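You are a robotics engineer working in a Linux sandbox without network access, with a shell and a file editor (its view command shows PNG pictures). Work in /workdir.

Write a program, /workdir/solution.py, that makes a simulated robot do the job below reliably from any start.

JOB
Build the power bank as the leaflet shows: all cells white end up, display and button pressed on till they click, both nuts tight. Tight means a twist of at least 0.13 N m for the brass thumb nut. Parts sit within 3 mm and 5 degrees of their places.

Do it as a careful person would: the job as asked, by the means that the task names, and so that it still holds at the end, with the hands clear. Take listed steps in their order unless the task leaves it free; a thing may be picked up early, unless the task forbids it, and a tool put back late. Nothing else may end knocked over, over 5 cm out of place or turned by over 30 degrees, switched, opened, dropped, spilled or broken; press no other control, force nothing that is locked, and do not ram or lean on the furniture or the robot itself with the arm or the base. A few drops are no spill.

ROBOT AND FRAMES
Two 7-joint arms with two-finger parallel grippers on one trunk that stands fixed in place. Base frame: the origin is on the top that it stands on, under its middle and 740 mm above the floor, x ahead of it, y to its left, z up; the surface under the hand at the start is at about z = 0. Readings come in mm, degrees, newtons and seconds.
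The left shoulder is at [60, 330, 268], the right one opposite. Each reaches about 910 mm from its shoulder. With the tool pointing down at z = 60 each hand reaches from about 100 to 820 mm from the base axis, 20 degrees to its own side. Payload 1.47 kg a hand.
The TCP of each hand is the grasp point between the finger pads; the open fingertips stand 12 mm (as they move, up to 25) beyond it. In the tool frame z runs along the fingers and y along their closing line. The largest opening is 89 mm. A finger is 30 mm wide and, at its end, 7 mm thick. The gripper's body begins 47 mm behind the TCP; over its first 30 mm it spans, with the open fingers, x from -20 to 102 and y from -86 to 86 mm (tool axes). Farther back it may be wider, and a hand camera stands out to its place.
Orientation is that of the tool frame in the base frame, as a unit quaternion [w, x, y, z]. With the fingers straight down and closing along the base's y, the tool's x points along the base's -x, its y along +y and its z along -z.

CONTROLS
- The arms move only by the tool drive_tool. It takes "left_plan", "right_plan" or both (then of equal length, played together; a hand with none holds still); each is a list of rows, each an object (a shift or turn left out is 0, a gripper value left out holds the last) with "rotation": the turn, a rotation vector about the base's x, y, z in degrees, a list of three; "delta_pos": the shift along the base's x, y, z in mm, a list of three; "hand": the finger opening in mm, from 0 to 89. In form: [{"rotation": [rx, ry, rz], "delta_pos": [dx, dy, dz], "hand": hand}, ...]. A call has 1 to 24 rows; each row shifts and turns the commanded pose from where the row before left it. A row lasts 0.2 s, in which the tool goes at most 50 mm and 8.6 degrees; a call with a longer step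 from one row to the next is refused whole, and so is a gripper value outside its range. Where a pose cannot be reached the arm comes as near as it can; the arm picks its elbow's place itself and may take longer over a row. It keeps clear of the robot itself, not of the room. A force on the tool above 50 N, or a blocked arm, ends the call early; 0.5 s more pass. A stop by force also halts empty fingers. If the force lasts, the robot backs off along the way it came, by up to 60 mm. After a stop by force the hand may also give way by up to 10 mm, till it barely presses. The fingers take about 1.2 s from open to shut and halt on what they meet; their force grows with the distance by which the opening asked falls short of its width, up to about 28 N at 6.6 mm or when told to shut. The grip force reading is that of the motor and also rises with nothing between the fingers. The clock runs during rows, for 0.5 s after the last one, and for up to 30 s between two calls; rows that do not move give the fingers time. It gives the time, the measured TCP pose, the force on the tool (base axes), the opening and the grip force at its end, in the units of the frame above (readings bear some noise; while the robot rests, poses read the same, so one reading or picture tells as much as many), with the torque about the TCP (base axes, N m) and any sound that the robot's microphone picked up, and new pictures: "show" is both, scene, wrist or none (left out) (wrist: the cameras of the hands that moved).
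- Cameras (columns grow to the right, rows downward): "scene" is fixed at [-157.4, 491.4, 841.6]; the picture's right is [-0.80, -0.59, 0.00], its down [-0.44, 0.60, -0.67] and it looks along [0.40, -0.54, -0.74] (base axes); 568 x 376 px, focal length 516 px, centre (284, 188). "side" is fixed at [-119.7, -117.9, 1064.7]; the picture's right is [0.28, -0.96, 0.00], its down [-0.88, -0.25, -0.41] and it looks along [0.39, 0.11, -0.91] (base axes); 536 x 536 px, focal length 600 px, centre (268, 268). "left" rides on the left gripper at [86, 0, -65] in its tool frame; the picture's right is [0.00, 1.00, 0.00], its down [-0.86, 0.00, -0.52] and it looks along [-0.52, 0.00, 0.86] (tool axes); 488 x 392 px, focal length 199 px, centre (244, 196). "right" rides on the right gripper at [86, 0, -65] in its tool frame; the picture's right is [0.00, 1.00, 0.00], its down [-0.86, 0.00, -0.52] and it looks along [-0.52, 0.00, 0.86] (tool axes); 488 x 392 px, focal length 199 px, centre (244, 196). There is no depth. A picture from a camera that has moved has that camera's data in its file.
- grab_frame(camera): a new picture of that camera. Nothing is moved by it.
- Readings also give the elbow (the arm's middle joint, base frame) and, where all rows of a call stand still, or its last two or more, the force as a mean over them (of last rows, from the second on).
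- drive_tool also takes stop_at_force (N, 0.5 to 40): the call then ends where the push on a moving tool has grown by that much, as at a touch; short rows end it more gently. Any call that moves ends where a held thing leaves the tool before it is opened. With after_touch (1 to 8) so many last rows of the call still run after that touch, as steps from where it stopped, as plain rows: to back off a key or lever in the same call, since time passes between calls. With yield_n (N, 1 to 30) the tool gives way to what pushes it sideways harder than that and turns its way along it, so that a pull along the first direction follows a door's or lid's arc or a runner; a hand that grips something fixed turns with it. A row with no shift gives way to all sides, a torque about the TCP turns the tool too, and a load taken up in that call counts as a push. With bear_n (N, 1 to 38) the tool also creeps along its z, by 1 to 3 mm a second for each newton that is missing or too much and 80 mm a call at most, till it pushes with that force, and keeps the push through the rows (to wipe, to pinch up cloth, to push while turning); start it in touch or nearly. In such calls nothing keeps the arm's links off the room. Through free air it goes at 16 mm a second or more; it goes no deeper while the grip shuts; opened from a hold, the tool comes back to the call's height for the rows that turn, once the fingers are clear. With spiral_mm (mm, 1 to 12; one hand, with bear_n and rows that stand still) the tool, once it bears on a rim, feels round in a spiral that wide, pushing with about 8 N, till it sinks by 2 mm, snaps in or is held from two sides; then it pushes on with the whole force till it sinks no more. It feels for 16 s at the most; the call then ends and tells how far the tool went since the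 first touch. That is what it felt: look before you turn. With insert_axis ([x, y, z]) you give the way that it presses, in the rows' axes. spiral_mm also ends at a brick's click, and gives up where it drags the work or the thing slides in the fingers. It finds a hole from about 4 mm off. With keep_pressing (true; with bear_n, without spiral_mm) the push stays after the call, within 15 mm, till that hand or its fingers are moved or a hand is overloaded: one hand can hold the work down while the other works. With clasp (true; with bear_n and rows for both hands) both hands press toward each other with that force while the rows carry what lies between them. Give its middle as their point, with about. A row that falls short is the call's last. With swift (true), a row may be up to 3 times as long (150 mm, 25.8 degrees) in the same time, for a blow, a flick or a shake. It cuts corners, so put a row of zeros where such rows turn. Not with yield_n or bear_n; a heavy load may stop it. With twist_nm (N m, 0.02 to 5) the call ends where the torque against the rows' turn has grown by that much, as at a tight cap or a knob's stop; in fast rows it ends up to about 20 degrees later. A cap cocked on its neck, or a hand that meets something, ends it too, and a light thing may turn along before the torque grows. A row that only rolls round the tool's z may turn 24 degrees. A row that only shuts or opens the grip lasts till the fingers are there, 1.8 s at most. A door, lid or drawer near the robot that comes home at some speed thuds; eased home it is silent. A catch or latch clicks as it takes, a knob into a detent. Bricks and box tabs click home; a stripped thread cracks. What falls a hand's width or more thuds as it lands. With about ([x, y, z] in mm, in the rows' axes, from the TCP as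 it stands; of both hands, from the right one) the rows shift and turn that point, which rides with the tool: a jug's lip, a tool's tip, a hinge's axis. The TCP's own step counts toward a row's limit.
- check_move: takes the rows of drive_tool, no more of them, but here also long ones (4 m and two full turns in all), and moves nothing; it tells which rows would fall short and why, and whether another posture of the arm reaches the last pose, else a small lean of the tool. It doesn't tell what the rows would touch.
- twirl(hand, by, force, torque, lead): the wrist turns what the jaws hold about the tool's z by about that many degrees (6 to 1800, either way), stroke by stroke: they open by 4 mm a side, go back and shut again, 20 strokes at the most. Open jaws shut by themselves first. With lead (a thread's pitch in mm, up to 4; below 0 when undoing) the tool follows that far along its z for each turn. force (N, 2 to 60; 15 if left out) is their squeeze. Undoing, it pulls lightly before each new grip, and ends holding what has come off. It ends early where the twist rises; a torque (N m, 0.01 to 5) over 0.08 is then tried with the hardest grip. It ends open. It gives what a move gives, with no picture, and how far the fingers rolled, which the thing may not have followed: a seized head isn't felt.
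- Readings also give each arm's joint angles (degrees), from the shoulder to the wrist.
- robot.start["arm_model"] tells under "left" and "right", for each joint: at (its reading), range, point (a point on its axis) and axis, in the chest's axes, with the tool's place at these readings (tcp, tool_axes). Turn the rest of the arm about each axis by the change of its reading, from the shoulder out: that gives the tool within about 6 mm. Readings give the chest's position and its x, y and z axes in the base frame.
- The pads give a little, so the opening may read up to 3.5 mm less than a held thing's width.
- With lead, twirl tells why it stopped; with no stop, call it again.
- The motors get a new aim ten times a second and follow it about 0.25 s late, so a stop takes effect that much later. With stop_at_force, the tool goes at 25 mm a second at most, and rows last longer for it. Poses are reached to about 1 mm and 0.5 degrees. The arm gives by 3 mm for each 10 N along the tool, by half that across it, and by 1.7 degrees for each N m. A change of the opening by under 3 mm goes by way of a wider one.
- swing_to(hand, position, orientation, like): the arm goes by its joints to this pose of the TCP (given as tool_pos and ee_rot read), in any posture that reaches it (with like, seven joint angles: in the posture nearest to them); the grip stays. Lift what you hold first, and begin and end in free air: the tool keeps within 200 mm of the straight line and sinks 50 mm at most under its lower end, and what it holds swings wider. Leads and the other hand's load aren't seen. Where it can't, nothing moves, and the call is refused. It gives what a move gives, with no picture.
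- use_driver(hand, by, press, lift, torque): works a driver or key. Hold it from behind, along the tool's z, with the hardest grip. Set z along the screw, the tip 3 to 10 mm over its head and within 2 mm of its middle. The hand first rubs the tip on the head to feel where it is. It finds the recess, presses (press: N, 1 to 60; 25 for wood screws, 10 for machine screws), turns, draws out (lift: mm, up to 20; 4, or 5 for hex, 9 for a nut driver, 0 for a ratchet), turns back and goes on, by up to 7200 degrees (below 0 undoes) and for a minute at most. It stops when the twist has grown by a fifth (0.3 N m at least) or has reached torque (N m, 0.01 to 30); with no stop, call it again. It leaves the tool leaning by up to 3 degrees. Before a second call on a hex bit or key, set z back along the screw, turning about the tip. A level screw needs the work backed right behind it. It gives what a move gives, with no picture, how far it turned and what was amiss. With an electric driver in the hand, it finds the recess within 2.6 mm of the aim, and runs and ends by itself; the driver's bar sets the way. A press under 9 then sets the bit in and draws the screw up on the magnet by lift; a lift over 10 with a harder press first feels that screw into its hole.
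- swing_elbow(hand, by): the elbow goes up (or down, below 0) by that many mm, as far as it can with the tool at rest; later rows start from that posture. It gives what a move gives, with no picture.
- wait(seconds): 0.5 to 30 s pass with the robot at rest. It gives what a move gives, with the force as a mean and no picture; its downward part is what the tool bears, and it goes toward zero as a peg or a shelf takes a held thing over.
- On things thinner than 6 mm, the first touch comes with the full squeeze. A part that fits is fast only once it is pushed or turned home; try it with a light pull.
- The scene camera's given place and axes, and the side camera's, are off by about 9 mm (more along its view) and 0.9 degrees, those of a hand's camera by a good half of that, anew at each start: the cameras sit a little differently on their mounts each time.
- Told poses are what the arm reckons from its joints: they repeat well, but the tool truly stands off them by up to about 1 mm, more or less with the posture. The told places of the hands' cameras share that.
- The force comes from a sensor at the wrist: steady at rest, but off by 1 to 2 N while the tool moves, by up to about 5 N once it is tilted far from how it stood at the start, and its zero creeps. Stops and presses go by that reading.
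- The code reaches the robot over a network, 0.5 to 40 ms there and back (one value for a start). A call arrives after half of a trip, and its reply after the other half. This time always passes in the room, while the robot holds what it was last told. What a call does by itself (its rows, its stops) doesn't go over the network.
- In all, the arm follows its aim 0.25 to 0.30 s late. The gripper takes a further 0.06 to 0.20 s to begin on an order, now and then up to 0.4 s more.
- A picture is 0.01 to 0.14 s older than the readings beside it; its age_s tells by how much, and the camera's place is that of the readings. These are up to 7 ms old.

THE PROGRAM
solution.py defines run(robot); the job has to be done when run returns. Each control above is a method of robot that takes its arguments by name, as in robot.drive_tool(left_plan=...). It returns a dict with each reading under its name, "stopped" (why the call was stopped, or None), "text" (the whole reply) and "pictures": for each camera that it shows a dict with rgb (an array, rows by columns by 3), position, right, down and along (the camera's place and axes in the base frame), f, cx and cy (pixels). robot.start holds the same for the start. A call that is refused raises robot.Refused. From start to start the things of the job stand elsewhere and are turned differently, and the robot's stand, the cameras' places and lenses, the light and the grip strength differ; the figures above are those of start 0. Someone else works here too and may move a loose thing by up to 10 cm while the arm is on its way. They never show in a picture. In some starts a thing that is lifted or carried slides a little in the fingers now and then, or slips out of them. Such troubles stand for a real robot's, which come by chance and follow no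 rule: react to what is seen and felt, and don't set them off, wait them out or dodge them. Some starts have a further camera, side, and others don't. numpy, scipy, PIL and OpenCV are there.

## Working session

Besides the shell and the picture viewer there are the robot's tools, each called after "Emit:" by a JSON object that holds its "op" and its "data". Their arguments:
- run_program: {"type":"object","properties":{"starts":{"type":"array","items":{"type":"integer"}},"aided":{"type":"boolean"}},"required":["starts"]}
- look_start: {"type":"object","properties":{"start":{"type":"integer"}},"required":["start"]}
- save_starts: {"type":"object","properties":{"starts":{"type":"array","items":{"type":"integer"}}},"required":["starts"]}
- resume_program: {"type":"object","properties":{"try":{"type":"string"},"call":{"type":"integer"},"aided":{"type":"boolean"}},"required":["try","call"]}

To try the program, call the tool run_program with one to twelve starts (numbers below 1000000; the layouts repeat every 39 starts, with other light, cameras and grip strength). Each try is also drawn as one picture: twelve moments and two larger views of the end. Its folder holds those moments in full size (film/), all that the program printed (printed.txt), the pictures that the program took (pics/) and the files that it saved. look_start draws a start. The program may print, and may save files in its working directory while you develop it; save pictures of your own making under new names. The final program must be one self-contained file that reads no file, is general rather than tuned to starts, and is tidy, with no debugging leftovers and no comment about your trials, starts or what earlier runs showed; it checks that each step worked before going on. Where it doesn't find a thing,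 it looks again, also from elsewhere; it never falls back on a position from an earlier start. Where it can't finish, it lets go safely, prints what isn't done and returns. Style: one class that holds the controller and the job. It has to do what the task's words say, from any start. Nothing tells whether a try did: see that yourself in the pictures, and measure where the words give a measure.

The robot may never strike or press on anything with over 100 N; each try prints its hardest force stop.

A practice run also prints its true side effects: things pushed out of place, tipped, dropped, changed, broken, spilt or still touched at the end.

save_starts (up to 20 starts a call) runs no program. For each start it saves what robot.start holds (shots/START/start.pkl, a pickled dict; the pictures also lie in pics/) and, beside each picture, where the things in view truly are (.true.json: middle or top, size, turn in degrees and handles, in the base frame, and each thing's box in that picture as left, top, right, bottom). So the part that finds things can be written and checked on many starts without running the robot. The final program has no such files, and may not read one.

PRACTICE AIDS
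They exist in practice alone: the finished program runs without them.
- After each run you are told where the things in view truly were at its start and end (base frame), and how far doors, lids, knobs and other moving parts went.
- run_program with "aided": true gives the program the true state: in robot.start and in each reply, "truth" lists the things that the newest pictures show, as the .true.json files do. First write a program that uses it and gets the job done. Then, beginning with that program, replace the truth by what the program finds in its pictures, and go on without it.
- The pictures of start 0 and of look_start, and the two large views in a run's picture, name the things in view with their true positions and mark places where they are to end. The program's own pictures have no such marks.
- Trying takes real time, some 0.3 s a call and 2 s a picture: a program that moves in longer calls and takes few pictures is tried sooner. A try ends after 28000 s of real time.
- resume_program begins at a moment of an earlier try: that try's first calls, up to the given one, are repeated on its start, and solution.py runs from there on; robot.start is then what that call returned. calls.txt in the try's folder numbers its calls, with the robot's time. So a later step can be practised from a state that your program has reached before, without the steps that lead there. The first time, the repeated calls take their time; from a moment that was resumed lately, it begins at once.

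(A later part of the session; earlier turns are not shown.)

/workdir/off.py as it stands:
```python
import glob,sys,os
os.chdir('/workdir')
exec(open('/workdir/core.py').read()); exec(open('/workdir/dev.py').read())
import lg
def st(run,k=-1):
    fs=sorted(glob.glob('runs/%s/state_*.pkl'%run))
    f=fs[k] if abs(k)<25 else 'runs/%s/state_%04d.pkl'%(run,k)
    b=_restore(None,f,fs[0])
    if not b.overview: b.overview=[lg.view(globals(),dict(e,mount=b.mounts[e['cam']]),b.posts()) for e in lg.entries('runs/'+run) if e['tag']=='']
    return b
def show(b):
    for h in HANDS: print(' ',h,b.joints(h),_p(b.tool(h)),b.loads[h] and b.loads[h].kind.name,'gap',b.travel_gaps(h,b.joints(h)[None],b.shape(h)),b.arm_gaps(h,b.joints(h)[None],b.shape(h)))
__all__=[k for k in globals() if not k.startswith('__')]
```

```bash
cd /workdir && cat src/60_seeing.py
```

```text
    # ------------------------------------------------------------------ seeing

    def view(self, hand, picture):
        axes = np.array([picture["right"], picture["down"], picture["along"]]).T
        tool, load = self.tool(hand), self.loads[hand]
        tool[:3, :3] = Rotation.from_matrix(axes @ NOMINAL_MOUNT[:3, :3].T).as_matrix()
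        fingers = placed(tool, gripper_blinds(self.width(hand)))
        held = placed(tool @ load.in_hand, load.kind.solids) if load else []
        view = view_of(picture, tool @ self.mounts[hand], fingers + held + self.posts())
        view.hand, view.tool, view.fingers, view.colours = hand, tool, fingers, colours_of(view)
        return view

    def look(self, hand):
        self.call("wait", seconds=0.5)
        return self.view(hand, self.call("grab_frame", camera=hand)["pictures"][hand])

    def look_from(self, hand, offsets):
        """A view from the first of these offsets, along the tool's level axes, that the arm can get to."""
        arm, home, shape = self.arms[hand], self.aims[hand], self.shape(hand)
        for offset in offsets:
            tool = shift(*(level(home)[:3, :3] @ offset)) @ home
            posture, reached = solve_joints(arm, tool, self.joints(hand), 6)
            if (reached[0] and joint_room(arm, posture)[0] > 4 and self.travel_gaps(hand, posture, shape)[0] > 5
                    and self.can_move(hand, tool)):
                self.move(hand, tool)
                break
        return self.look(hand)

    def table_area(self, centre=None, reach=0.0):
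        """The part of the table that things can be on; with a centre, as much of it as lies within reach of that."""
        area = np.array([-60, self.room[0].pose[1, 3] + 100, self.room[1].pose[0, 3] - 100, 440])
        if centre is None:
            return area
        x, y = np.clip(centre[:2, 3], area[:2], area[2:])
        return np.clip([x - reach, y - reach, x + reach, y + reach], np.tile(area[:2], 2), np.tile(area[2:], 2))

    def look_round(self, area, thoroughness):
        """Takes pictures from above till each patch of the area is seen that well; gives them."""
        patches = grid(np.arange(area[0] + 30, min(area[2], 640), 25), np.arange(area[1] + 30, area[3] - 30, 25), [10])
        patches = patches[gap_to(self.room + self.posts(), patches[:, None] + (0, 0, 50), np.zeros(1)) > 20]
        shape, blank = hand_shape(89), SimpleNamespace(**vars(self.overview[0]))

        def worth(camera):
            blank.pose = camera
            pixels, inside = project(blank, patches)
            inside &= (pixels[:, 1] < 225) & ~hidden(camera[:3, 3], patches, self.posts() + self.room[2:])
            return inside * np.minimum(sharpness(camera, patches), 0.6)

        table = self.table_area()
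        stations = [shift(x, y, 225) @ turn(z=yaw) @ DOWN for x, y, yaw in self.random.uniform(
            (max(80, area[0] - 60), max(table[1] + 90, area[1] - 60), 0),
            (min(560, area[2] + 120), min(table[3] - 60, area[3] + 60), 360), (400, 3))]
        stations = [tool for tool in stations
                    if gap_to(self.room + self.posts(), apply(tool, shape.centres), shape.radii) > 20]
        if not stations:
            return []
        worths = np.array([worth(tool @ NOMINAL_MOUNT) for tool in stations])
        needed, views = np.full(len(patches), thoroughness), []
        for hand in self.hands_at_work():
            own = patches[:, 1] > (-np.inf if hand == "right" else -150 if self.is_parked("right") else 60)
            untried = np.ones(len(stations), bool)
            for _ in range(4 if hand == "left" else 10):
                gains = np.minimum(worths, needed * own).sum(1) * untried
                for k in [k for k in np.argsort(-gains)[:40] if gains[k] >= 5]:
                    untried[k] = False
                    if self.visit(hand, stations[k]):
                        views.append(self.look(hand))
                        needed = np.maximum(0, needed - worths[k])
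                        break
                else:
                    break
        return views

    def visit(self, hand, station):
        """Brings the hand to a pose from which to look, if the arm gets there with ease; tells whether it did."""
        cost, posture = self.best_posture(hand, [station], hand_shape(89))
        try:
            if cost < 6:
                self.travel(hand, posture, station, None if self.loads[hand] else 89)
        except RuntimeError:
            return False
        return cost < 6

    def hands_at_work(self):
        """The hand that holds something, or else both, the one that is not parked first."""
        return [hand for hand in HANDS if self.loads[hand]] or sorted(HANDS, key=self.is_parked)

    def missing(self, kind):
        held = [load for load in self.loads.values() if load]
        return kind.part.count - sum(thing.kind.part is kind.part for thing in self.things + self.built + held)

    def forget(self, thing):
        self.things = [other for other in self.things if other is not thing]

    def take_stock(self, views, kinds, area):
        """Adds to the known things those of the kinds that are still missing and that the views show."""
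        found = [thing for kind in kinds if self.missing(kind) for thing in find(kind, views, area) if is_sure(thing)]
        for thing in sorted(found, key=lambda thing: -thing.support):
            if self.missing(thing.kind) and not any(overlap(thing, other) for other in self.things + self.built[:1]):
                trace("found", thing)
                self.things.append(thing)

    def survey(self):
        """Finds the room and the parts, and with them where exactly the cameras sit on the hands."""
        self.overview = [self.view(hand, self.robot.start["pictures"][hand]) for hand in HANDS]
        self.room = room_from(self.overview)
        for attempt in range(3):
            self.overview += self.look_round(self.table_area(), 0.55)
            for _ in range(2):
                self.take_stock(self.overview, PARTS + (RACK, TRAY), self.table_area())
                adjust_mounts(self.mounts, self.overview,
                              [thing for thing in self.things if not thing.kind.leans and thing.kind in PARTS])
            self.room = room_from(self.overview)
            trace("survey", len(self.overview), [kind.name for kind in PARTS + (RACK, TRAY) if self.missing(kind)])
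            if not any(self.missing(kind) for kind in PARTS):
                break
        for thing in self.things:
            near = best_views(self.overview, thing.pose[:3, 3] + (0, 0, thing.kind.height), 4)
            thing.pose = fit_lying(thing.kind, thing.pose, near, 1.5)[0]

    def search(self, kind, centre=None):
        """Looks for a part that is missing: round where it was last, or else all over the table."""
        area = self.table_area(centre, 160)
        trace("search", kind.name, area)
        views, count = self.look_round(area, 0.9), len(self.things)
        self.take_stock(views, [kind.part], area)
        if kind.part is CELL:
            self.take_stock(views, [FALLEN_CELL], area)
        for thing in self.things[count:]:
            if thing.kind is FALLEN_CELL:
                self.find_white_end(thing, views)

    def find_white_end(self, fallen, views):
        """Turns a fallen cell's pose so that its x points to the white end, looking at its ends till that is plain."""
        shape, evidence = hand_shape(89), white_end(fallen, views, self.others(fallen))
        stations = [level(fallen.pose, 0) @ turn(z=end + aside) @ shift(-back, 0, 185) @ turn(z=yaw) @ DOWN
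                    for yaw, aside, back, end in grid((0, 50, -50), (0, 25, -25), (110, 150), (0, 180))]
        for hand in self.hands_at_work():
            for station in stations:
                if (abs(evidence) < 0.5 and gap_to(self.room + self.posts(), apply(station, shape.centres), shape.radii) > 20
                        and self.visit(hand, station)):
                    evidence += white_end(fallen, [self.look(hand)], self.others(fallen))
                    trace("white end", evidence)
        if evidence < 0:
            fallen.pose = fallen.pose @ turn(z=180)

    def watch(self, view):
        """Looks anew for the parts near the hand that the view does not show in their places."""
        moved = []
        for thing in self.things:
            blinds = self.others(thing)
            if (thing.kind.part in PARTS and np.linalg.norm((thing.pose - view.tool)[:2, 3]) < 200
                    and share_seen(thing, view, blinds) > 0.4
                    and fit_lying(thing.kind, thing.pose, [view], 1.5, blinds)[1] < 0.32):
                moved.append(thing)
        if moved:
            self.rise(view.hand)
            for thing in moved:
                self.forget(thing)
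            for thing in moved:
                self.search(thing.kind, thing.pose)
            raise RuntimeError("the %s is not where it was" % moved[0].kind.name)

    def refit(self, thing, views, off):
        """Corrects a loose thing's pose from new views."""
        pose, support, amount = fit_lying(thing.kind, thing.pose, views, off, self.others(thing))
        trace("refit", thing, pose, support, amount)
        if support > 0.36 and amount > 12:
            thing.pose = pose
        self.watch(views[-1])

    def refit_load(self, hand, view, doubt=0.25):
        """Corrects how the part sits in the fingers. It has slid in them if that fits the view better by doubt."""
        load, view = self.loads[hand], SimpleNamespace(**{**vars(view), "blinds": view.fingers})
        yaw = 0.5 if load.kind.turns else 0.01
        firm, slid = (fit(load.kind.edges, view.tool @ load.gripped, [view], spread)
                      for spread in ((0.8, 0.3, 0.4, 0.4, 0.8, yaw), (4, 0.3, 4, 0.5, 6, yaw)))
        pose, support, amount = slid if slid[1] > firm[1] + doubt else firm
        trace("load", load, inverse(view.tool) @ pose, support, amount)
        if slid[1] > firm[1] + 0.1:
            trace("SLID" if pose is slid[0] else "slid?", firm[1], slid[1], _d(view.tool @ load.gripped, slid[0]))
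        load.in_hand = inverse(view.tool) @ pose

    def move_assembly(self, pose):
        for part in self.built:
            part.pose = level(pose, 0) @ part.seat

    def fit_assembly(self, parts, views, off):
        """Fits these of the built parts to the views; gives the base's pose and how well they bear it out."""
        edges = np.concatenate([placed_edges(part.seat, part.kind.edges) for part in parts])
        pose, support, amount = fit(edges, self.built[0].pose, views, (off, off, 0.4, 0.01, 0.01, 0.7 * off),
                                    self.others(None))
        trace("assembly", self.built[0], pose, support, amount)
        return level(pose), support if amount > 30 else None

    def sight_assembly(self, views):
        """Corrects the assembly's pose from new views, and looks for it if the newest one does not show it there."""
        home = self.built[0].pose
        self.move_assembly(self.fit_assembly(self.built, views, 2)[0])
        support = self.fit_assembly(self.built, views[-1:], 0.5)[1]
        if support is None or support > 0.28:
            return self.watch(views[-1])
        self.rise(views[-1].hand)
        area = self.table_area(home, 180)
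        views = self.look_round(area, 1.3)
        outline = SimpleNamespace(**{**vars(BASE), "colour": SOLID_COLOURS})
        best = 0.3, home
        for start in [home] + [pose for pose, _ in colour_matches(outline, views, area, 6)] if views else []:
            self.move_assembly(start @ turn(z=180 * (start[:3, 0] @ home[:3, 0] < 0)))
            self.move_assembly(self.fit_assembly(self.built, views, 4)[0])
            pose, support = self.fit_assembly(self.built, views, 1.5)
            best = max(best, (support or 0, pose), key=lambda entry: entry[0])
        self.move_assembly(best[1])
        raise RuntimeError("the power bank is not where it was")

    def is_seated(self, kind, seat, view):
        """Whether the view shows a part of the kind in that seat."""
        self.move_assembly(self.fit_assembly(self.built, [view], 1.5)[0])
        blinds = self.solids(part for part in self.built if part.seat is not seat)
        pose, support, amount = fit(kind.edges, self.built[0].pose @ seat, [view], (1, 1, 2, 0.5, 0.5, 0.5), blinds)
        trace("seated", SimpleNamespace(kind=kind, pose=self.built[0].pose @ seat), pose, support, amount)
        return support > 0.4
```

```bash
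cd /workdir && sed -n 1,290p src/70_handling.py
```

```text
    # ------------------------------------------------------------------ choosing how to hold a part

    def solids(self, things):
        return [solid for thing in things for solid in placed(thing.pose, thing.kind.solids)]

    def others(self, but):
        return self.solids(thing for thing in self.things + self.built if thing is not but)

    def obstacles(self, but=None):
        return self.others(but) + self.room + self.posts()

    def column_gaps(self, tool, opening, obstacles, stops=(0,), upright=np.inf):
        """The gripper's gap to the obstacles on its way down, for each of some heights above a pose."""
        shape = hand_shape(opening)
        way = np.array([lifted(tool, rise, upright) for rise in np.r_[stops, max(stops) + RISES]])
        gaps = gap_to(obstacles, apply(way, shape.centres), shape.radii, 12.0)
        gaps = np.minimum(gaps, (apply(way, shape.bulk[:, :3])[..., 2] - shape.bulk[:, 3]).min(1) - 3)
        return np.minimum.accumulate(gaps[::-1])[::-1][:len(stops)]

    def best_approach(self, hand, options, shape, near):
        """Of options for coming down, the cheapest that the arm can follow, with the arm's posture at its top."""
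        best = np.inf, None, None
        for option in sorted(options, key=lambda option: option.cost):
            if option.cost + 0.8 < best[0]:
                cost, posture = self.best_posture(hand, option.way, shape, near)
                best = min(best, (option.cost + cost, option, posture), key=lambda entry: entry[0])
        return best

    def pick_options(self, thing, grip, flat=False):
        """Ways to come down on a thing with a grip; with flat, also ways that take no heed of its lean."""
        kind, obstacles, options = thing.kind, self.obstacles(thing), []
        load = load_balls(kind, inverse(grip.pose))
        leans = [(0, np.eye(4))] + [(3, as_if_flat(thing))] * int(flat and tilt_of(thing.pose) > 3)
        ways = ways_round(kind) if kind.part is kind else [np.eye(4)]
        for extra, turned in [(extra, lean @ way) for extra, lean in leans for way in ways]:
            tool = thing.pose @ turned @ grip.pose
            way = [above(tool, grip.hanging, kind.upright), lifted(tool, kind.upright), tool]
            if tilt_of(tool) > 15 and gap_to(obstacles, apply(np.array(poses_between(way[1], way[0], 15, 9)),
                                                              load[:, :3]), load[:, 3]).min() < 2:
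                continue
            gaps = {play: self.column_gaps(tool, grip.width + play, obstacles, upright=kind.upright)[0] for play in (9, 5)
                    if self.column_gaps(tool, grip.width + play, self.solids([thing]), upright=kind.upright)[0] > 0}
            costs = [(1.5 * (play == 5) + 0.06 * max(0, 12 - gap) ** 2, play) for play, gap in gaps.items() if gap > 0.8]
            for failed in thing.failed:
                extra += 4 * (distance(tool, failed) < 20) * (1 + (tool[:3, 0] @ failed[:3, 0] > 0.9))
            if costs:
                options.append(SimpleNamespace(cost=min(costs)[0] + extra, way=way, turned=turned,
                                               opening=grip.width + min(costs)[1]))
        return options

    def place_options(self, load, goals, but=None):
        obstacles, options, drops = self.obstacles(but), [], np.arange(load.kind.drop + 1)
        for goal in [goal @ turned for goal in goals for turned in ways_round(load.kind)]:
            gaps = self.column_gaps(goal @ inverse(load.in_hand), load.grip.width + 5, obstacles, drops)
            costs = 0.05 * np.maximum(0, 8 - gaps) ** 2 + 5 * np.maximum(0, 1.5 - gaps)
            drop = np.argmin(costs + 0.6 * drops)
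            tool = shift(z=drop) @ goal @ inverse(load.in_hand)
            if gaps[drop] > -0.5 and tool[2, 2] < 0:
                cost = costs[drop] + 0.1 * drop + (self.standing_up_cost(goal) if load.kind is FALLEN_CELL else 0)
                options.append(SimpleNamespace(cost=cost, way=[above(tool, load.grip.hanging), tool], goal=goal, drop=drop))
        return options

    def standing_up_cost(self, pose):
        """How hard it would be to take a fallen cell from that pose with the grip that stands it up."""
        grip = FALLEN_CELL.grips[0]
        picks = self.pick_options(SimpleNamespace(kind=FALLEN_CELL, pose=pose, failed=[]), grip)
        return min(self.best_approach(hand, picks, hand_shape(grip.width + 9), self.joints(hand))[0] for hand in HANDS)

    def plan(self, thing, spots=None):
        """The best hand and grip with which to take the thing to a free seat, or else to one of the spots."""
        best, kind = SimpleNamespace(cost=np.inf), thing.kind
        goals = self.free_seats(kind.part) if spots is None else spots
        for grip in [grip for grip in kind.grips if grip.fits or spots is not None]:
            if grip.cost + 2 > best.cost:
                break
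            load = SimpleNamespace(kind=grip.carries, grip=grip, in_hand=inverse(grip.pose) @ grip.stance)
            picks = self.pick_options(thing, grip, spots is not None)
            places = self.place_options(load, goals, thing) if picks else []
            for hand in HANDS if places else []:
                cost, pick, posture = self.best_approach(hand, picks, hand_shape(grip.width + 9), self.joints(hand))
                if grip.cost + cost < best.cost:
                    rest, place, _ = self.best_approach(hand, places, hand_shape(grip.width + 5, load), posture)
                    if grip.cost + cost + rest < best.cost:
                        best = SimpleNamespace(cost=grip.cost + cost + rest, thing=thing, hand=hand, grip=grip,
                                               spots=spots, posture=posture, turned=pick.turned,
                                               opening=pick.opening, goal=place.goal)
        return best

    def free_seats(self, kind):
        return [self.built[0].pose @ seat for seat in kind.seats
                if not any(part.kind is kind and distance(part.seat, seat) < 1 for part in self.built)]

    def strain(self, points):
        """For each hand, how awkward it is to work at the points: close to its foot, far off, or by the camera post."""
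        spans = np.array([np.linalg.norm((points - self.arms[hand].foot)[..., :2], axis=-1) for hand in HANDS])
        return (np.maximum(0, 290 - spans) / 15 + np.maximum(0, spans - 630) ** 2 / 1000
                + np.maximum(0, 170 - np.linalg.norm(points[..., :2], axis=-1)) / 20)

    def free_spots(self, kind, cost):
        """Some poses on bare table at which a part has room; cost rates the places of its ends, lower being better."""
        points = map_points((60, -720, 560, 360))
        bare = colour_shares(self.overview, points, [BLUE])[0] > 0.6
        for solid in self.vacated:
            bare |= depth_outside(solid, points + (0, 0, 1)) < 10
        for solid in self.obstacles():
            bare &= depth_outside(solid, points + (0, 0, 1)) > 0
        room = cv2.distanceTransform(np.pad(bare, 1).astype(np.uint8), cv2.DIST_L2, 5)[1:-1, 1:-1] * MAP_STEP
        yaws = np.arange(0, 180, 15 if kind.turns else 180)
        poses = np.array([shift(x, y) for x, y in grid(np.arange(120, 501, 10), np.arange(-660, 301, 10))])
        poses = (poses[:, None] @ np.array([turn(z=yaw) for yaw in yaws])).reshape(-1, 4, 4)
        ends = apply(poses, grid(np.linspace(-1, 1, 3) * (kind.length - kind.width) / 2, [0], [0]))
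        rows, columns = ((ends - points[0, 0])[..., :2] / MAP_STEP).astype(int).transpose(2, 0, 1)
        gaps = room[rows, columns].min(1) - kind.width / 2
        costs = np.where(gaps > 14, cost(ends) + np.maximum(0, 45 - gaps) / 12, np.inf)
        spots = []
        while len(spots) < 4 and costs.min() < np.inf:
            spots.append(poses[costs.argmin()])
            costs[np.linalg.norm(poses[:, :3, 3] - spots[-1][:3, 3], axis=1) < 35] = np.inf
        return spots

    def handy_spots(self, kind):
        """Free spots that both hands get to."""
        return self.free_spots(kind, lambda ends: self.strain(ends).max(-1).sum(0))

    def choose(self, kind):
        """The plan for the next thing to pick up: a part to fit, or one that first has to go to a handier spot."""
        things = sorted((thing for thing in self.things if thing.kind.part is kind),
                        key=lambda thing: distance(thing.pose, self.built[0].pose) + 300 * len(thing.failed))
        plans = []
        for thing in things:
            plans.append(self.plan(thing))
            if plans[-1].cost < EASY_COST:
                return plans[-1]
        for thing in things[:2]:
            def apart(other, thing=thing):
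                return min(distance(other.pose, thing.pose) - thing.kind.length / 2,
                           distance(other.pose, self.built[0].pose) - BASE.length / 2) - other.kind.length / 2

            near = sorted((other for other in self.things if other.kind.part in PARTS and other is not thing), key=apart)
            for other in [thing] + [other for other in near[:3] if apart(other) < 80]:
                detour = self.plan(other, self.handy_spots(other.kind))
                if detour.cost + 2 < min(plan.cost for plan in plans):
                    as_it_is = dict(vars(other))
                    other.kind, other.pose = detour.grip.carries, detour.goal
                    rest = EASY_COST if other is thing and thing.kind is FALLEN_CELL else self.plan(thing).cost
                    if rest == np.inf and other is not thing:
                        rest = self.plan(thing, self.handy_spots(thing.kind)).cost + EASY_COST
                    vars(other).update(as_it_is)
                    detour.cost += rest
                    plans.append(detour)
        return min(plans, key=lambda plan: plan.cost)

    def choose_for_base(self):
        """A plan to move the base if the arms that get to the parts can hardly work on it where it is, or None."""
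        base = next(thing for thing in self.things if thing.kind is BASE)
        fetching = self.strain(np.array([(250, 0, 0)] + [thing.pose[:3, 3] for thing in self.things
                                                         if thing.kind in PARTS[1:]]))
        fetching -= fetching.min(0)

        def cost(ends):
            working = self.strain(ends).max(-1)
            return (fetching[:, None] + working[..., None]).min(0).max(-1)

        def cost_at(pose):
            return cost(apply(pose, [(-31, 0, 0), (31, 0, 0)])[None])[0]

        trace("base", cost_at(base.pose))
        if cost_at(base.pose) > 3.5 and len(base.failed) < 3:
            for spot in self.free_spots(BASE, cost):
                plan = self.plan(base, [spot])
                if plan.cost < np.inf and cost_at(spot) < cost_at(base.pose) - 1.5:
                    return plan
        return None

    # ------------------------------------------------------------------ picking up and putting down

    def pick(self, plan):
        thing, hand, kind, grip = plan.thing, plan.hand, plan.thing.kind, plan.grip
        clear = max((top_of(kind) if grip.tips > kind.height else kind.height) - grip.tips + 12, 25)

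        def tool(height):
            return lifted(thing.pose @ plan.turned @ grip.pose, height, kind.upright)

        def feel_down(height, force, mm):
            return self.feel(hand, (tool(height) - self.aims[hand])[:3, 3], force, mm)

        thing.failed.append(tool(0))
        self.travel(hand, plan.posture, above(tool(0), grip.hanging, kind.upright), plan.opening)
        views = [self.look(hand)]
        self.refit(thing, views, 3)
        self.move(hand, above(tool(0), grip.hanging, kind.upright))
        if not self.can_move(hand, tool(kind.upright), tool(0)):
            raise RuntimeError("the arm cannot get down to the %s that way" % kind.name)
        self.creep(hand, tool(clear))
        self.refit(thing, views + [self.look(hand)], 1.5)
        self.move(hand, tool(clear))
        if not any(feel_down(height, 3, 3) for height in sorted({kind.upright, 3}, reverse=True)):
            feel_down(-4 if kind is PLATE and thing.pose[2, 3] < 3 else 0, 2, 1)
        short = (self.tool(hand) - tool(0))[2, 3]
        if short > 2.5 or np.linalg.norm((self.tool(hand) - tool(0))[:2, 3]) > 4:
            raise RuntimeError("something is in the way of the fingers")
        self.set_opening(hand, grip.width - 2)
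        self.set_opening(hand, 0)
        trace("grip", short, self.width(hand), self.force(hand))
        if not -4.5 < self.width(hand) - grip.width < 2:
            self.set_opening(hand, plan.opening)
            raise RuntimeError("the grip on the %s failed" % kind.name)
        self.forget(thing)
        self.vacated += [] if kind.leans or kind.part is CELL else self.solids([thing])
        self.take_hold(hand, thing.pose @ plan.turned, grip, plan.spots)
        way = [lifted(self.aims[hand], height, kind.upright) for height in (3, 10, 20, 35)]
        stopped = self.drive(hand, way + poses_between(way[-1], above(self.aims[hand], grip.hanging, kind.upright), 25, 8))
        if stopped:
            raise RuntimeError(stopped)

    def take_hold(self, hand, pose, grip, spots=None):
        """Notes that the fingers have shut on a part; with spots, it is bound for one of them and not for its seat."""
        in_hand = inverse(self.tool(hand)) @ pose
        in_hand[1, 3] = inverse(grip.pose)[1, 3]
        self.loads[hand] = SimpleNamespace(kind=grip.carries, grip=grip, spots=spots, slipped=False,
                                           in_hand=in_hand @ grip.stance, gripped=in_hand @ grip.stance)

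    def rise(self, hand):
        load = self.loads[hand]
        clear = above(self.aims[hand], load.grip.hanging if load else 0)
        if distance(clear, self.aims[hand]) > 2:
            self.move(hand, clear, mm=25)

    def back_out(self, hand):
        """Rises on a clear way that the arm can take: straight up, along the fingers, or leaning and turning."""
        load, start, shape = self.loads[hand], self.aims[hand], self.shape(hand)
        hanging = load.grip.hanging if load else 0
        if distance(above(start, hanging), start) < 2:
            return
        inward = (self.arms[hand].foot - start[:3, 3]) * (1, 1, 0)
        targets = [above(start, hanging, 0)] * int(tilt_of(start) > 15) + [
            shift(*(lean * inward / np.linalg.norm(inward))) @ above(start, hanging) @ turn(z=yaw)
            for lean, yaw in grid((0, 25, -25, 50), (0, 25, -25, 50, -50))]

        def scrapes(target):
            way = np.array([start] + poses_between(start, target, 5, 5))
            gaps = gap_to(self.obstacles(), apply(way, shape.centres), shape.radii)
            return gaps.min() < min(gaps[0], 2) - 1

        for target in sorted(targets, key=lambda target: target is not targets[0] and scrapes(target)):
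            if self.can_move(hand, target):
                return self.move(hand, target, mm=15)
        raise RuntimeError("the %s hand cannot rise" % hand)

    def carry(self, hand, goals):
        """Brings the held part over the handiest of the goals; gives that and how far above it to let go."""
        load, shape = self.loads[hand], self.shape(hand)
        options = self.place_options(load, goals)
        _, option, posture = self.best_approach(hand, options, shape, self.joints(hand))
        if option is None:
            load.spots = self.handy_spots(load.kind) + self.free_spots(load.kind, lambda ends: self.strain(ends)[
                HANDS.index(hand)].max(-1))
            raise RuntimeError("the %s cannot be brought there as it is held" % load.kind.name)
        self.travel(hand, posture, option.way[0])
        return option.goal, option.drop

    def release(self, hand):
        self.set_opening(hand, self.loads[hand].grip.width + 5)
        self.loads[hand] = None

    def put_down(self, hand):
        """Stands the held part on a free spot of the table."""
        load = self.loads[hand]
        goal, _ = self.carry(hand, load.spots or [])
        load.spots = [spot for spot in load.spots if distance(spot, goal) > 1]
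        view = self.look(hand)
        self.watch(view)
        self.refit_load(hand, view, 0.15)
        self.creep(hand, shift(z=12) @ goal @ inverse(load.in_hand))
        self.feel(hand, (0, 0, -20), 2, 1)
        self.things.append(SimpleNamespace(kind=load.kind, pose=goal, failed=[]))
        self.release(hand)
        self.rise(hand)
        self.refit(self.things[-1], [self.look(hand)], 3)

    # ------------------------------------------------------------------ fitting a part

    def held_height(self, hand, frame):
        """How high the underside of the held part is in the assembly."""
        return (inverse(frame) @ self.tool(hand) @ self.loads[hand].in_hand)[2, 3]

    def lower(self, hand, frame, height, mm):
        """Lowers the held part toward a height in the assembly till it bears on something; gives the height reached."""
        if self.held_height(hand, frame) > height + 0.5:
            self.feel(hand, (0, 0, height - self.held_height(hand, frame)), 2.5, mm)
```

```bash
cd /workdir && sed -n 291,540p src/70_handling.py
```

```text
        trace("lower", height, self.held_height(hand, frame), self.force(hand))
        return self.held_height(hand, frame)

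    def work_down(self, hand, frame, height, enough, mm, forces):
        """Lowers the held part toward a height, and eases it on with each force in turn where it sticks too early."""
        for force in forces:
            if self.lower(hand, frame, height, mm) < enough:
                return True
            self.ease_down(hand, force)
            trace("eased", self.held_height(hand, frame), self.force(hand))
        return self.held_height(hand, frame) < enough

    def insert(self, hand, frame, seat, drop):
        """Pushes the lined-up part home; tells whether it got there. A nut only comes to rest on its rod."""
        kind, home = self.loads[hand].kind, seat[2, 3]
        if kind in (BUTTON, DISPLAY):
            self.lower(hand, frame, home - 4, 0.7)
            for force in (4, 6, 9):
                if "snap" not in self.heard:
                    self.ease_down(hand, force)
                    trace("eased", self.held_height(hand, frame), self.force(hand))
            return "snap" in self.heard
        if kind is NUT:
            self.work_down(hand, frame, home, home, 0.7, [3])
            return home + 2 < self.held_height(hand, frame) < kind.entry - 0.5
        return (self.work_down(hand, frame, kind.entry - 5, kind.entry - 3.8, 0.7, (4, 6))
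                and self.work_down(hand, frame, home + (drop or -3), home + kind.drop + 1.7, 2.5, (4, 6, 9)))

    def install(self, hand):
        """Fits the held part to the assembly, lets go of it and checks that it sits."""
        load = self.loads[hand]
        kind, base = load.kind, self.built[0].pose
        goal, drop = self.carry(hand, self.free_seats(kind))
        seat = inverse(base) @ goal
        views = [self.look_from(hand, ASIDE)]
        self.refit_load(hand, views[0])
        self.sight_assembly(views)
        hover = shift(z=max(kind.entry + 12 - seat[2, 3], 25)) @ seat
        self.move(hand, above(self.built[0].pose @ hover @ inverse(load.in_hand), load.grip.hanging))
        self.heard = ""
        for attempt, offset in enumerate(SEARCH_OFFSETS):
            self.creep(hand, self.built[0].pose @ hover @ inverse(load.in_hand))
            views.append(self.look(hand))
            self.refit_load(hand, views[-1], 0.05 if attempt == 1 else 0.25)
            self.sight_assembly(views)
            frame = self.fit_assembly([part for part in self.built if part.kind is kind.guide], views, 0.5)[0]
            lined_up = frame @ shift(z=kind.entry + 3.5 - seat[2, 3]) @ seat @ shift(*offset)
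            self.settle(hand, lined_up @ inverse(load.in_hand), load.in_hand[:3, 3])
            if self.insert(hand, frame, seat, drop):
                break
            self.move(hand, shift(z=hover[2, 3] - self.held_height(hand, frame)) @ self.aims[hand], mm=10)
            views = []
        else:
            load.spots = self.handy_spots(kind)
            raise RuntimeError("the %s does not go on" % kind.name)
        self.add_part(kind, seat)
        try:
            if kind is NUT:
                self.tighten(hand, frame)
        finally:
            self.release(hand)
        self.rise(hand)
        self.check_seat(hand)

    def add_part(self, kind, seat):
        """Notes a fitted part. The board may go on either way round; it then sets the way for all others."""
        self.built.append(SimpleNamespace(kind=kind, seat=seat, pose=self.built[0].pose @ seat, failed=[], tight=False))
        if kind is BOARD and seat[0, 0] < 0:
            for part in self.built[1:]:
                part.seat = turn(z=180) @ part.seat
            self.move_assembly(self.built[0].pose @ turn(z=180))

    def check_seat(self, hand):
        """Looks whether the last part has stayed in its seat. If it turns up on the table, it counts as loose again."""
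        part = self.built[-1]
        if not (self.is_seated(part.kind, part.seat, self.look(hand))
                or self.is_seated(part.kind, part.seat, self.look_from(hand, ASIDE))):
            self.built.pop()
            count = len(self.things)
            self.search(part.kind, part.pose)
            if len(self.things) == count:
                self.built.append(part)

    def twirl(self, hand, degrees):
        stopped = self.call("twirl", hand=hand, by=degrees, lead=np.copysign(NUT_PITCH, degrees),
                            torque=NUT_TORQUE)["stopped"]
        self.aims[hand] = self.tool(hand)
        return stopped

    def bears_twist(self, hand):
        """Measures whether the nut between the fingers bears more twist than is asked for."""
        self.set_opening(hand, 0)
        turns = [self.aims[hand] @ turn(z=angle) for angle in np.arange(0.5, 12.1, 0.5)]
        return "torque grew" in (self.drive(hand, turns, twist_nm=NUT_TORQUE - 0.02) or "")

    def tighten(self, hand, frame):
        """Runs the nut down its rod till it is tight on the lid. One that jams higher up is undone and started anew."""
        home = NUT.seats[0][2, 3]
        for _ in range(6):
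            if self.twirl(hand, 1800) and self.bears_twist(hand):
                trace("tight", self.held_height(hand, frame))
                if self.held_height(hand, frame) < home + 4:
                    return
                self.twirl(hand, -900)
                self.set_opening(hand, 0)
                self.ease_down(hand, 3)
            if self.held_height(hand, frame) < home - 3:
                break
        raise RuntimeError("the nut does not come tight")

    def check_nut(self, nut):
        """Takes hold of a nut on its rod once more, tries its twist, and tightens it if it gives."""
        grip = NUT.grips[0]
        options, shape = self.pick_options(nut, grip), hand_shape(grip.width + 9)
        (_, option, posture), hand = min(((self.best_approach(hand, options, shape, self.joints(hand)), hand)
                                          for hand in HANDS), key=lambda entry: entry[0][0])
        if option is None:
            raise RuntimeError("the nut is out of reach")
        nut.failed.append(option.way[-1])
        self.travel(hand, posture, option.way[0], option.opening)
        views = [self.look_from(hand, ASIDE), self.look_from(hand, [np.negative(ASIDE[0])])]
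        self.sight_assembly(views)
        frame = self.built[0].pose
        pose = max((fit(NUT.edges, shift(z=z) @ nut.pose, views, (0.4, 0.4, 1.5, 0.01, 0.01, 0.01), self.others(nut))
                    for z in (0, 3, 6)), key=lambda result: result[1])[0]
        trace("nut", pose[2, 3])
        self.move(hand, shift(z=25) @ pose @ option.turned @ grip.pose)
        self.settle(hand, shift(z=12) @ pose @ option.turned @ grip.pose, (0, 0, 0))
        self.feel(hand, (0, 0, -12), 3, 2)
        self.take_hold(hand, pose @ option.turned, grip)
        try:
            if not (self.bears_twist(hand) and pose[2, 3] < nut.seat[2, 3] + 3):
                self.tighten(hand, frame)
            nut.tight = abs(self.width(hand) - grip.width) < 4
        finally:
            self.release(hand)
        self.rise(hand)

    # ------------------------------------------------------------------ the job

    def advance(self, kind):
        """Fits a part of the kind, or brings it or something in its way to a handier spot."""
        hand = next((hand for hand in HANDS if self.loads[hand]), None)
        if hand is None:
            if not any(thing.kind.part is kind for thing in self.things):
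                self.search(kind)
            if not any(thing.kind.part is kind for thing in self.things):
                raise RuntimeError("no %s is found" % kind.name)
            plan = self.choose_for_base() if kind is BASE else self.choose(kind)
            if plan is None:
                base = next(thing for thing in self.things if thing.kind is BASE)
                self.forget(base)
                self.built.append(SimpleNamespace(kind=BASE, seat=np.eye(4), pose=base.pose))
                return
            if plan.cost == np.inf:
                raise RuntimeError("no %s is within reach" % kind.name)
            trace("plan", plan.thing.kind.name, plan.hand, plan.cost, plan.opening, tilt_of(plan.grip.pose), plan.grip.width,
                  plan.spots and plan.goal[:2, 3])
            hand = plan.hand
            self.pick(plan)
        if self.loads[hand].spots is None:
            self.install(hand)
        else:
            self.put_down(hand)

    def recover(self):
        """After a step went wrong: brings the hands up, and looks for what they have lost."""
        self.call("wait", seconds=1.5)
        for hand in HANDS:
            load, self.aims[hand] = self.loads[hand], self.tool(hand)
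            lost = load and (load.slipped or abs(self.width(hand) - load.grip.width) > 5)
            if lost:
                self.loads[hand] = None
            self.back_out(hand)
            if lost:
                self.find_lost(hand, load.kind.part)

    def find_lost(self, hand, kind):
        """A part that slipped out of the fingers lies on the table, or has fallen into a seat below them."""
        tool = self.tool(hand)
        for goal in self.free_seats(kind) if self.built and kind not in (BASE, BUTTON, DISPLAY) else []:
            seat = inverse(self.built[0].pose) @ goal
            if np.linalg.norm((goal - tool)[:2, 3]) < 45 and self.is_seated(kind, seat, self.look(hand)):
                return self.add_part(kind, seat)
        return self.search(kind, tool)

    def persist(self, step, done):
        """Repeats a step till it is done, taking it up again after any trouble; tells whether it got done."""
        troubled = False
        for _ in range(ATTEMPTS):
            if done():
                return True
            try:
                if troubled:
                    self.recover()
                troubled = False
                if not done():
                    step()
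            except (RuntimeError, self.robot.Refused) as trouble:
                print("Trouble: %s." % trouble)
                troubled = True
        return done()

    def count(self, kind):
        return sum(part.kind is kind for part in self.built)

    def fit_part(self, kind):
        before = self.count(kind)
        return self.persist(lambda: self.advance(kind), lambda: self.count(kind) > before)

    def assemble(self):
        """Goes through the leaflet's steps; gives what is not done."""
        for step, kind in enumerate(PARTS):
            while self.count(kind) < kind.count:
                if not self.fit_part(kind):
                    return [kind.name for kind in PARTS[step:]]
        return ["tightening a nut" for nut in self.built[-NUT.count:]
                if not self.persist(lambda nut=nut: self.check_nut(nut), lambda nut=nut: nut.tight)]

    def clear_hands(self):
        """Puts down what the hands still hold, and stands the arms upright."""
        self.recover()
        for hand in HANDS:
            if self.loads[hand]:
                self.put_down(hand)
        for hand in HANDS:
            self.park(hand)

    def build(self):
        left_over = ["everything"]
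        try:
            self.survey()
            left_over = self.assemble()
        finally:
            self.persist(self.clear_hands, lambda: all(self.is_parked(hand) and not self.loads[hand] for hand in HANDS))
            print("Not done: %s." % ", ".join(left_over) if left_over else "The power bank is built.")


def run(robot):
    PowerBankBuilder(robot).build()
```

```bash
cd /workdir && cat we.py && cat lg.py && cat dev.py && ls runs | tail -30 && ls runs/044_start31 runs/044_start31/pics | head -60
```

```text
from off import *
from off import _print,_p
import off,pickle
exec(open('exp_fall.py').read(),vars(off))
n=28
s=pickle.load(open('shots/%d/start.pkl'%n,'rb')); b=off._load(SimpleNamespace(start=s),n)
es=lg.entries('runs/043_start28'); vs=[lg.view(globals(),e,b.posts()) for e in es[4:12]]
f=SimpleNamespace(kind=FALLEN_CELL,pose=shift(400.5,101)@turn(z=14.5))
for end in (1,-1):
    face = apply(f.pose, grid([end * CELL.height / 2], (-3, 0, 3), (7, 10, 13)))
    for v in vs:
        ray = v.pose[:3, 3] - face[4]; _print(end,v.pose[:3,3].round(),round(end * ray @ f.pose[:3, 0] / np.linalg.norm(ray),2),colour_map(v, face[None]))
_print(white_end(f,vs,[]))
n=31
s=pickle.load(open('shots/%d/start.pkl'%n,'rb')); b=off._load(SimpleNamespace(start=s),n)
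es=lg.entries('runs/043_start31')
import pickle,glob,cv2,numpy as np
from types import SimpleNamespace
def entries(run):
    log=pickle.load(open(run+'/log.pkl','rb')); fs=sorted(f for f in glob.glob(run+'/pics/*.png'))
    fs=[f for f in fs if f.endswith(('left.png','right.png'))]; fs=sorted(fs,key=lambda f:int(f.split('/')[-1].split('_')[0]))[-len(log):]
    for e,f in zip(log,fs): e['file']=f
    return log
def view(g,e,posts=()):
    K={k.name:k for k in g['PARTS']}
    pic=dict(e['pic'],rgb=cv2.imread(e['file'])[...,::-1])
    B=g['PowerBankBuilder']; b=B.__new__(B); b.readings=e['readings']; b.mounts={e['cam']:e['mount']}; b.posts=lambda:list(posts)
    b.loads={e['cam']:e['load'] and SimpleNamespace(kind=K[e['load'][0]],in_hand=e['load'][1])}
    v=b.view(e['cam'],pic); v.file=e['file']; v.tag=e['tag']; v.n=e['n']; v.rgb=pic['rgb']; v.width=b.width(e['cam']); v.load=b.loads[e['cam']]
    return v
def views(g,run): return [view(g,e) for e in entries(run)]
def draw(g,v,edges,pose,scale=5,half=45,blinds=(),col=(0,255,0),centre=None):
    local=g['inverse'](pose)@v.pose; rays=local[:3,3]-edges['point']
    f,w=(edges['face']*rays).sum(1)>0,(edges['wall']*rays).sum(1)>0
    pts=g['apply'](pose,edges['point']); keep=np.where(edges['flat'],f,f!=w)&~g['hidden'](v.pose[:3,3],pts,list(blinds))
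    px,_=g['project'](v,pts); c=(px.mean(0) if centre is None else centre).round().astype(int)
    im=cv2.warpAffine(v.rgb,np.array([[scale,0,scale*(half-c[0])],[0,scale,scale*(half-c[1])]],float),(2*half*scale,)*2,flags=cv2.INTER_CUBIC)
    im=(255*(im/255.)**0.7).astype(np.uint8)
    for p in px[keep]: cv2.circle(im,tuple(((p-c+half)*scale).round().astype(int).tolist()),1,col,-1)
    return im
# ---- development only
import pickle as _pickle, time as _time, os as _os, glob as _glob
np.set_printoptions(suppress=True,precision=2,linewidth=170)
def _logged(cls):
    plain=cls.call
    def call(self,control,**a):
        if not hasattr(self,'log'): self.log=[]; self.ncall=0; self.tag=''
        self.ncall+=1
        j0=self.joints(a['hand']) if control=='swing_to' else None
        try: r=plain(self,control,**a)
        except self.robot.Refused as e:
            tprint('  REFUSED',self.ncall,control,str(e)[:60],np.round(a.get('like',0)))
            if control=='swing_to':
                with open('swings.txt','a') as f: _print(self.ncall,a['hand'],*np.r_[j0,a['like'],np.full(7,np.nan)].round(1),0,file=f)
            raise
        if control=='swing_to':
            with open('swings.txt','a') as f: _print(self.ncall,a['hand'],*np.r_[j0,a['like'],self.joints(a['hand'])].round(1),r['time']-self.readings.get('time',0),file=f)
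        if control=='swing_to' and np.abs(self.joints(a['hand'])-a['like']).max()>15: tprint('  OFF',self.ncall,np.round(a['like']),self.joints(a['hand']).round())
        if control=='check_move' and 'fall short' in r['text']: tprint('  CHECK',self.ncall,r['text'][:330].replace('\n',' '))
        if r.get('stopped') and 'by as much as was asked' not in r['stopped']: tprint('  STOP',self.ncall,control,r['stopped'])
        extra={k:v for k,v in r.items() if not k.startswith(HANDS+('stopped',)) and k not in('stops so far','every row is in reach','hardest press of base, trunk or arm so far','text','stopped','pictures','truth','time','taken','chest position','chest axes','head pan, tilt')}
        if extra: tprint('  extra',self.ncall,extra)
        if 'time' in r: self.readings['time']=r['time']
        for c,p in r.get('pictures',{}).items():
            self.log.append(dict(n=self.ncall,truth=r.get('truth'),load=self.loads.get(c) and (self.loads[c].kind.name,self.loads[c].in_hand),tag=self.tag,cam=c,mount=self.mounts.get(c),pic={k:v for k,v in p.items() if k!='rgb'},readings={k:v for k,v in self.readings.items() if k not in('pictures','text','truth','arm_model')}))
        self.last=r
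        return r
    cls.call=call
_logged(PowerBankBuilder)
def _save(b): _pickle.dump(getattr(b,'log',[]),open('log.pkl','wb'))
_KINDS={k.name:k for k in PARTS+(RACK,TRAY,FALLEN_CELL)}
class _P(_pickle.Pickler):
    def persistent_id(self,o):
        if isinstance(o,SimpleNamespace) and hasattr(o,'edges') and _KINDS.get(getattr(o,'name',0)) is o: return o.name
class _U(_pickle.Unpickler):
    def persistent_load(self,n): return _KINDS[n]
def _checkpoint(b,name=''):
    st={k:v for k,v in vars(b).items() if k not in('robot','log','last','overview','readings')}
    st['readings']={k:v for k,v in b.readings.items() if k not in('pictures','text','truth')}
    st['overview']=[SimpleNamespace(**{**vars(v),'image':v.image.astype(np.float16)}) for v in b.overview] if name=='survey' else None
    _P(open('state_%04d.pkl'%(0 if name=='survey' else b.ncall),'wb')).dump(st); tprint('== checkpoint',name,'call',b.ncall,'t',b.readings.get('time'))
def _restore(robot,path,first=None):
    b=PowerBankBuilder.__new__(PowerBankBuilder); vars(b).update(_U(open(path,'rb')).load()); b.robot=robot; b.log=[]; b.parked={h:arm_state(b.arms[h],PARKED)[1][0] for h in HANDS}
    if b.overview is None: b.overview=(_U(open(first,'rb')).load()['overview'] if first else []) or []
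    for v in b.overview: v.image=v.image.astype(np.float32)
    return b
def _p(T): return '(%.1f %.1f %.1f y%.1f t%.1f)'%(*T[:3,3],yaw_of(T),tilt_of(T))
def _d(A,B):
    d,r=step_between(np.eye(4),inverse(A)@B); return '[%.2f %.2f %.2f|%.2f %.2f %.2f]'%(*d,*r)
QUIET=set()
_print=print
def tprint(*a,**k):
    with open('trace.txt','a') as f: _print(*a,file=f,**k)
def print(*a,**k):
    if _os.path.basename(_os.getcwd())!='workdir': tprint('!!',*a,**k)
    _print(*a,**k)
def trace(what,*a):
    out=[]
    if what in QUIET or _os.path.basename(_os.getcwd())=='workdir' and 'all' not in QUIET: return
    if what=='miss': tprint('(%.1f %.1f)'%tuple(a[0]),end=''); return
    if what in('refit','assembly','target','seated'):
        t,pose,s,n=a; out=[t.kind.name.split()[-1],_p(pose),_d(t.pose,pose),'%.2f/%.0f'%(s,n)]
    elif what=='found':
        t=a[0]; out=[t.kind.name,_p(t.pose),'%.2f %.2f'%(t.support,t.match)]
    elif what=='load':
        l,pose,s,n=a; out=[_d(l.in_hand,pose),'now',_d(DOWN,pose),'%.2f/%.0f'%(s,n)]
    else: out=[np.round(x,2) if isinstance(x,(float,np.ndarray)) else x for x in a]
    (_print if 'all' in QUIET else tprint)(' ',what,*out)
def _sync(b,n):
    b.readings.update({k:v for k,v in b.robot.start.items() if k.startswith(HANDS)}); b.aims={h:b.tool(h) for h in HANDS}; b.ncall=n
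def _patch(cls):
    fit_part,assemble=cls.fit_part,cls.assemble
    def fp(self,kind):
        self.tag=kind.name.split()[-1]; tprint('---',kind.name,self.ncall,self.readings.get('time'),'cpu %.0f'%_time.process_time())
        r=fit_part(self,kind); _checkpoint(self,kind.name); return r
    def asm(self):
        if not self.built: _checkpoint(self,'survey')
        return assemble(self)
    cls.fit_part,cls.assemble=fp,asm
_patch(PowerBankBuilder)
039_start36
039_start37
039_start38
040_start0
041_start1
042_start11
042_start16
042_start21
042_start22
042_start23
042_start24
042_start26
042_start28
042_start29
042_start31
042_start37
043_start11
043_start22
043_start23
043_start28
043_start31
043_start37
044_start11
044_start20
044_start28
044_start31
044_start35
044_start36
044_start37
044_start9
runs/044_start31:
calls.txt
film
film.png
log.pkl
pics
printed.txt
solution.py
swings.txt
trace.txt

runs/044_start31/pics:
000_left.json
000_left.png
000_right.json
000_right.png
000_scene.json
000_scene.png
000_side.json
000_side.png
009_right.json
009_right.png
017_right.json
017_right.png
030_right.json
030_right.png
039_right.json
039_right.png
042_scene.json
042_scene.png
047_right.json
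047_right.png
051_right.json
051_right.png
054_right.json
054_right.png
058_right.json
058_right.png
063_right.json
063_right.png
069_right.json
069_right.png
081_right.json
081_right.png
088_right.json
088_right.png
090_scene.json
090_scene.png
095_right.json
095_right.png
102_right.json
102_right.png
113_right.json
113_right.png
121_right.json
121_right.png
123_scene.json
123_scene.png
```

```bash
cd /workdir && cat exp_fall.py && cat off.py && cat t_near.py
```

```text
def _which(robot):
    for n in range(39):
        s=_pickle.load(open('/workdir/shots/%d/start.pkl'%n,'rb'))
        if np.abs(np.array(s['right_tool_pos'])-robot.start['right_tool_pos']).max()<0.3 and np.abs(np.array(s['left_tool_pos'])-robot.start['left_tool_pos']).max()<0.3: return n
def _load(robot,n):
    f=sorted(_glob.glob('/workdir/runs/03[789]_start%d/state_*.pkl'%n),key=lambda p:(-int(p.split('/')[-2][:3]),p))[0]
    b=_restore(robot,f); _sync(b,0); b.tag=''; b.heard=''
    b.room=room_from(b.overview); b.take_stock(b.overview,PARTS,b.table_area())
    if not b.built:
        base=next(t for t in b.things if t.kind is BASE); b.forget(base); b.built.append(SimpleNamespace(kind=BASE,seat=np.eye(4),pose=base.pose))
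    return b
def _truth(b,word,near):
    b.call('wait',seconds=1); r=b.robot.grab_frame(camera='scene')
    ts=[t for t in r.get('truth',[]) if word in str(t.get('name',t))]
    tprint('TRUTH',[(t.get('centre'),t.get('yaw'),t.get('tilt')) for t in ts if np.linalg.norm(np.array(t.get('centre',(0,0)))[:2]-near[:2,3])<70])
def _detours(b,kind):
    state=SimpleNamespace(done=False)
    def step():
        hand=next((h for h in HANDS if b.loads[h]),None)
        if hand is None:
            if not any(t.kind.part is kind for t in b.things): b.search(kind)
            if not any(t.kind.part is kind for t in b.things): raise RuntimeError('not found')
            plan=b.choose(kind)
            if plan.cost==np.inf: raise RuntimeError('out of reach')
            tprint('  plan',plan.thing.kind.name,_p(plan.thing.pose),plan.hand,round(plan.cost,1),round(tilt_of(plan.grip.pose)),plan.grip.width,plan.spots and _p(plan.goal),b.readings.get('time'))
            if plan.spots is None: state.done=True; return
            hand=plan.hand; b.pick(plan)
        b.put_down(hand); _truth(b,kind.name.split()[-1],b.things[-1].pose)
    tprint('RESULT',kind.name,b.persist(step,lambda:state.done))
def _topple(b,rng):
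    t=next(t for t in b.things if t.kind is CELL); g0=FALLEN_CELL.grips[0]
    grip=SimpleNamespace(**{**vars(g0),'pose':inverse(ON_ITS_SIDE)@g0.pose,'carries':FALLEN_CELL,'stance':inverse(ON_ITS_SIDE),'tips':36})
    keep=CELL.grips; CELL.grips=[grip]; b.standing_up_cost=lambda pose:rng.uniform(0,8)
    try:
        plan=b.plan(t,b.free_spots(FALLEN_CELL,lambda e:b.strain(e).max(-1).min(0)/3+3*rng.uniform(size=len(e))))
        tprint('  lay',plan.cost,plan.hand,_p(plan.goal)); b.pick(plan); b.put_down(plan.hand)
    finally: CELL.grips=keep; del b.standing_up_cost
    t=b.things.pop(); _truth(b,'cell',t.pose); b.find_lost(plan.hand,CELL)
def _probe(b):
    t=next(t for t in b.things if t.kind is BUTTON); h='right'; out=np.array([1.,0,0])
    for slant in (-42,42,50):
        g=lambda s:t.pose@shift(0,0,4+abs(s)/20)@turn(z=180*(s<0))@DOWN@turn(y=s)@shift(10*np.sign(s),0,-tip_reach(11.2))
        T=g(slant); A=above(shift(25)@T,4,3); cost,q=b.best_posture(h,[A,shift(25)@T],hand_shape(16.2))
        tprint('slant',slant,cost,q)
        if q is None: continue
        for op in (20.2,16.2):
            b.travel(h,q,A,op)
            for s in {-42:(-35,-42,-46),42:(42,),50:(50,58,66)}[slant]:
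              for yaw in (0,20,-20):
                G=shift(*t.pose[:3,3])@turn(z=yaw)@shift(*-t.pose[:3,3])@g(s)
                line=[stepped(b.aims[h],*[v*k for v in step_between(b.aims[h],shift(18)@G)]) for k in np.linspace(0,1,5)]+[shift(18-1.5*i)@G for i in range(1,21)]
                rows=[dict(zip(('delta_pos','rotation'),[v.tolist() for v in step_between(p,r)])) for p,r in zip(line,line[1:])]
                tprint('PROBE',s,yaw,op,b.robot.check_move(**{h+'_plan':rows})['text'][:330].replace('\n',' '))
def _near(b):
    t=min((t for t in b.things if t.kind in PARTS),key=lambda t:min(np.linalg.norm(t.pose[:2,3]-a.foot[:2]) for a in b.arms.values()))
    clone=SimpleNamespace(**{**vars(t.kind),'name':'other'}); clone.part=clone
    for o in b.things:
        if o.kind is t.kind and o is not t: o.kind=clone
    _detours(b,t.kind)
def run(robot):
    import traceback
    n=_which(robot); b=_load(robot,n); rng=np.random.default_rng(n+100)
    try:
        if n in (16,26): _detours(b,BOARD)
        elif n==21: _detours(b,LID)
        elif n==11: _detours(b,BUTTON)
        elif n in (20,35,36,9): _near(b)
        else:
            cells=sorted((t for t in b.things if t.kind is CELL),key=lambda t:b.plan(t).cost)
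            clone=SimpleNamespace(**{**vars(CELL),'name':'cell2'}); clone.part=clone
            for t in cells[1:]: t.kind=clone
            for k in range(2):
                if b.readings.get('time',0)>200 or not any(t.kind is CELL for t in b.things): break
                tprint('=== topple',k,b.readings.get('time')); _topple(b,rng); _detours(b,CELL)
    except Exception as e:
        tprint(traceback.format_exc()); _print('CRASH',repr(e)[:100])
    finally: _save(b); tprint('end',b.ncall,b.readings.get('time'),'cpu %.0f'%_time.process_time())
import glob,sys,os
os.chdir('/workdir')
exec(open('/workdir/core.py').read()); exec(open('/workdir/dev.py').read())
import lg
def st(run,k=-1):
    fs=sorted(glob.glob('runs/%s/state_*.pkl'%run))
    f=fs[k] if abs(k)<25 else 'runs/%s/state_%04d.pkl'%(run,k)
    b=_restore(None,f,fs[0])
    if not b.overview: b.overview=[lg.view(globals(),dict(e,mount=b.mounts[e['cam']]),b.posts()) for e in lg.entries('runs/'+run) if e['tag']=='']
    return b
def show(b):
    for h in HANDS: print(' ',h,b.joints(h),_p(b.tool(h)),b.loads[h] and b.loads[h].kind.name,'gap',b.travel_gaps(h,b.joints(h)[None],b.shape(h)),b.arm_gaps(h,b.joints(h)[None],b.shape(h)))
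__all__=[k for k in globals() if not k.startswith('__')]
from off import *
from off import _print,_p
import off,pickle,time
exec(open('exp_fall.py').read(),vars(off))
for n in map(int,sys.argv[1:]):
    s=pickle.load(open('shots/%d/start.pkl'%n,'rb')); b=off._load(SimpleNamespace(start=s),n)
    t=min((t for t in b.things if t.kind in PARTS),key=lambda t:min(np.linalg.norm(t.pose[:2,3]-a.foot[:2]) for a in b.arms.values()))
    for k in range(3):
        t0=time.time(); p=b.plan(t,b.handy_spots(t.kind))
        if p.cost==np.inf: _print(n,'inf'); break
        T=t.pose@p.turned@p.grip.pose; h=gripper_hull(p.opening)
        feet=np.concatenate([FOOT_HULL[:, :3] + arm.foot for arm in b.arms.values()]), np.tile(FOOT_HULL[:, 3], 2)
        _print(n,t.kind.name,_p(t.pose),round(p.cost,1),p.hand,round(tilt_of(T)),'up' if T[2,0]>0 else 'dn',p.opening,'hull %.1f'%gap_between(apply(T,h[:,:3]),h[:,3],*feet),p.posture.round(),'%.0fs'%(time.time()-t0),flush=True); t.failed.append(T)
```

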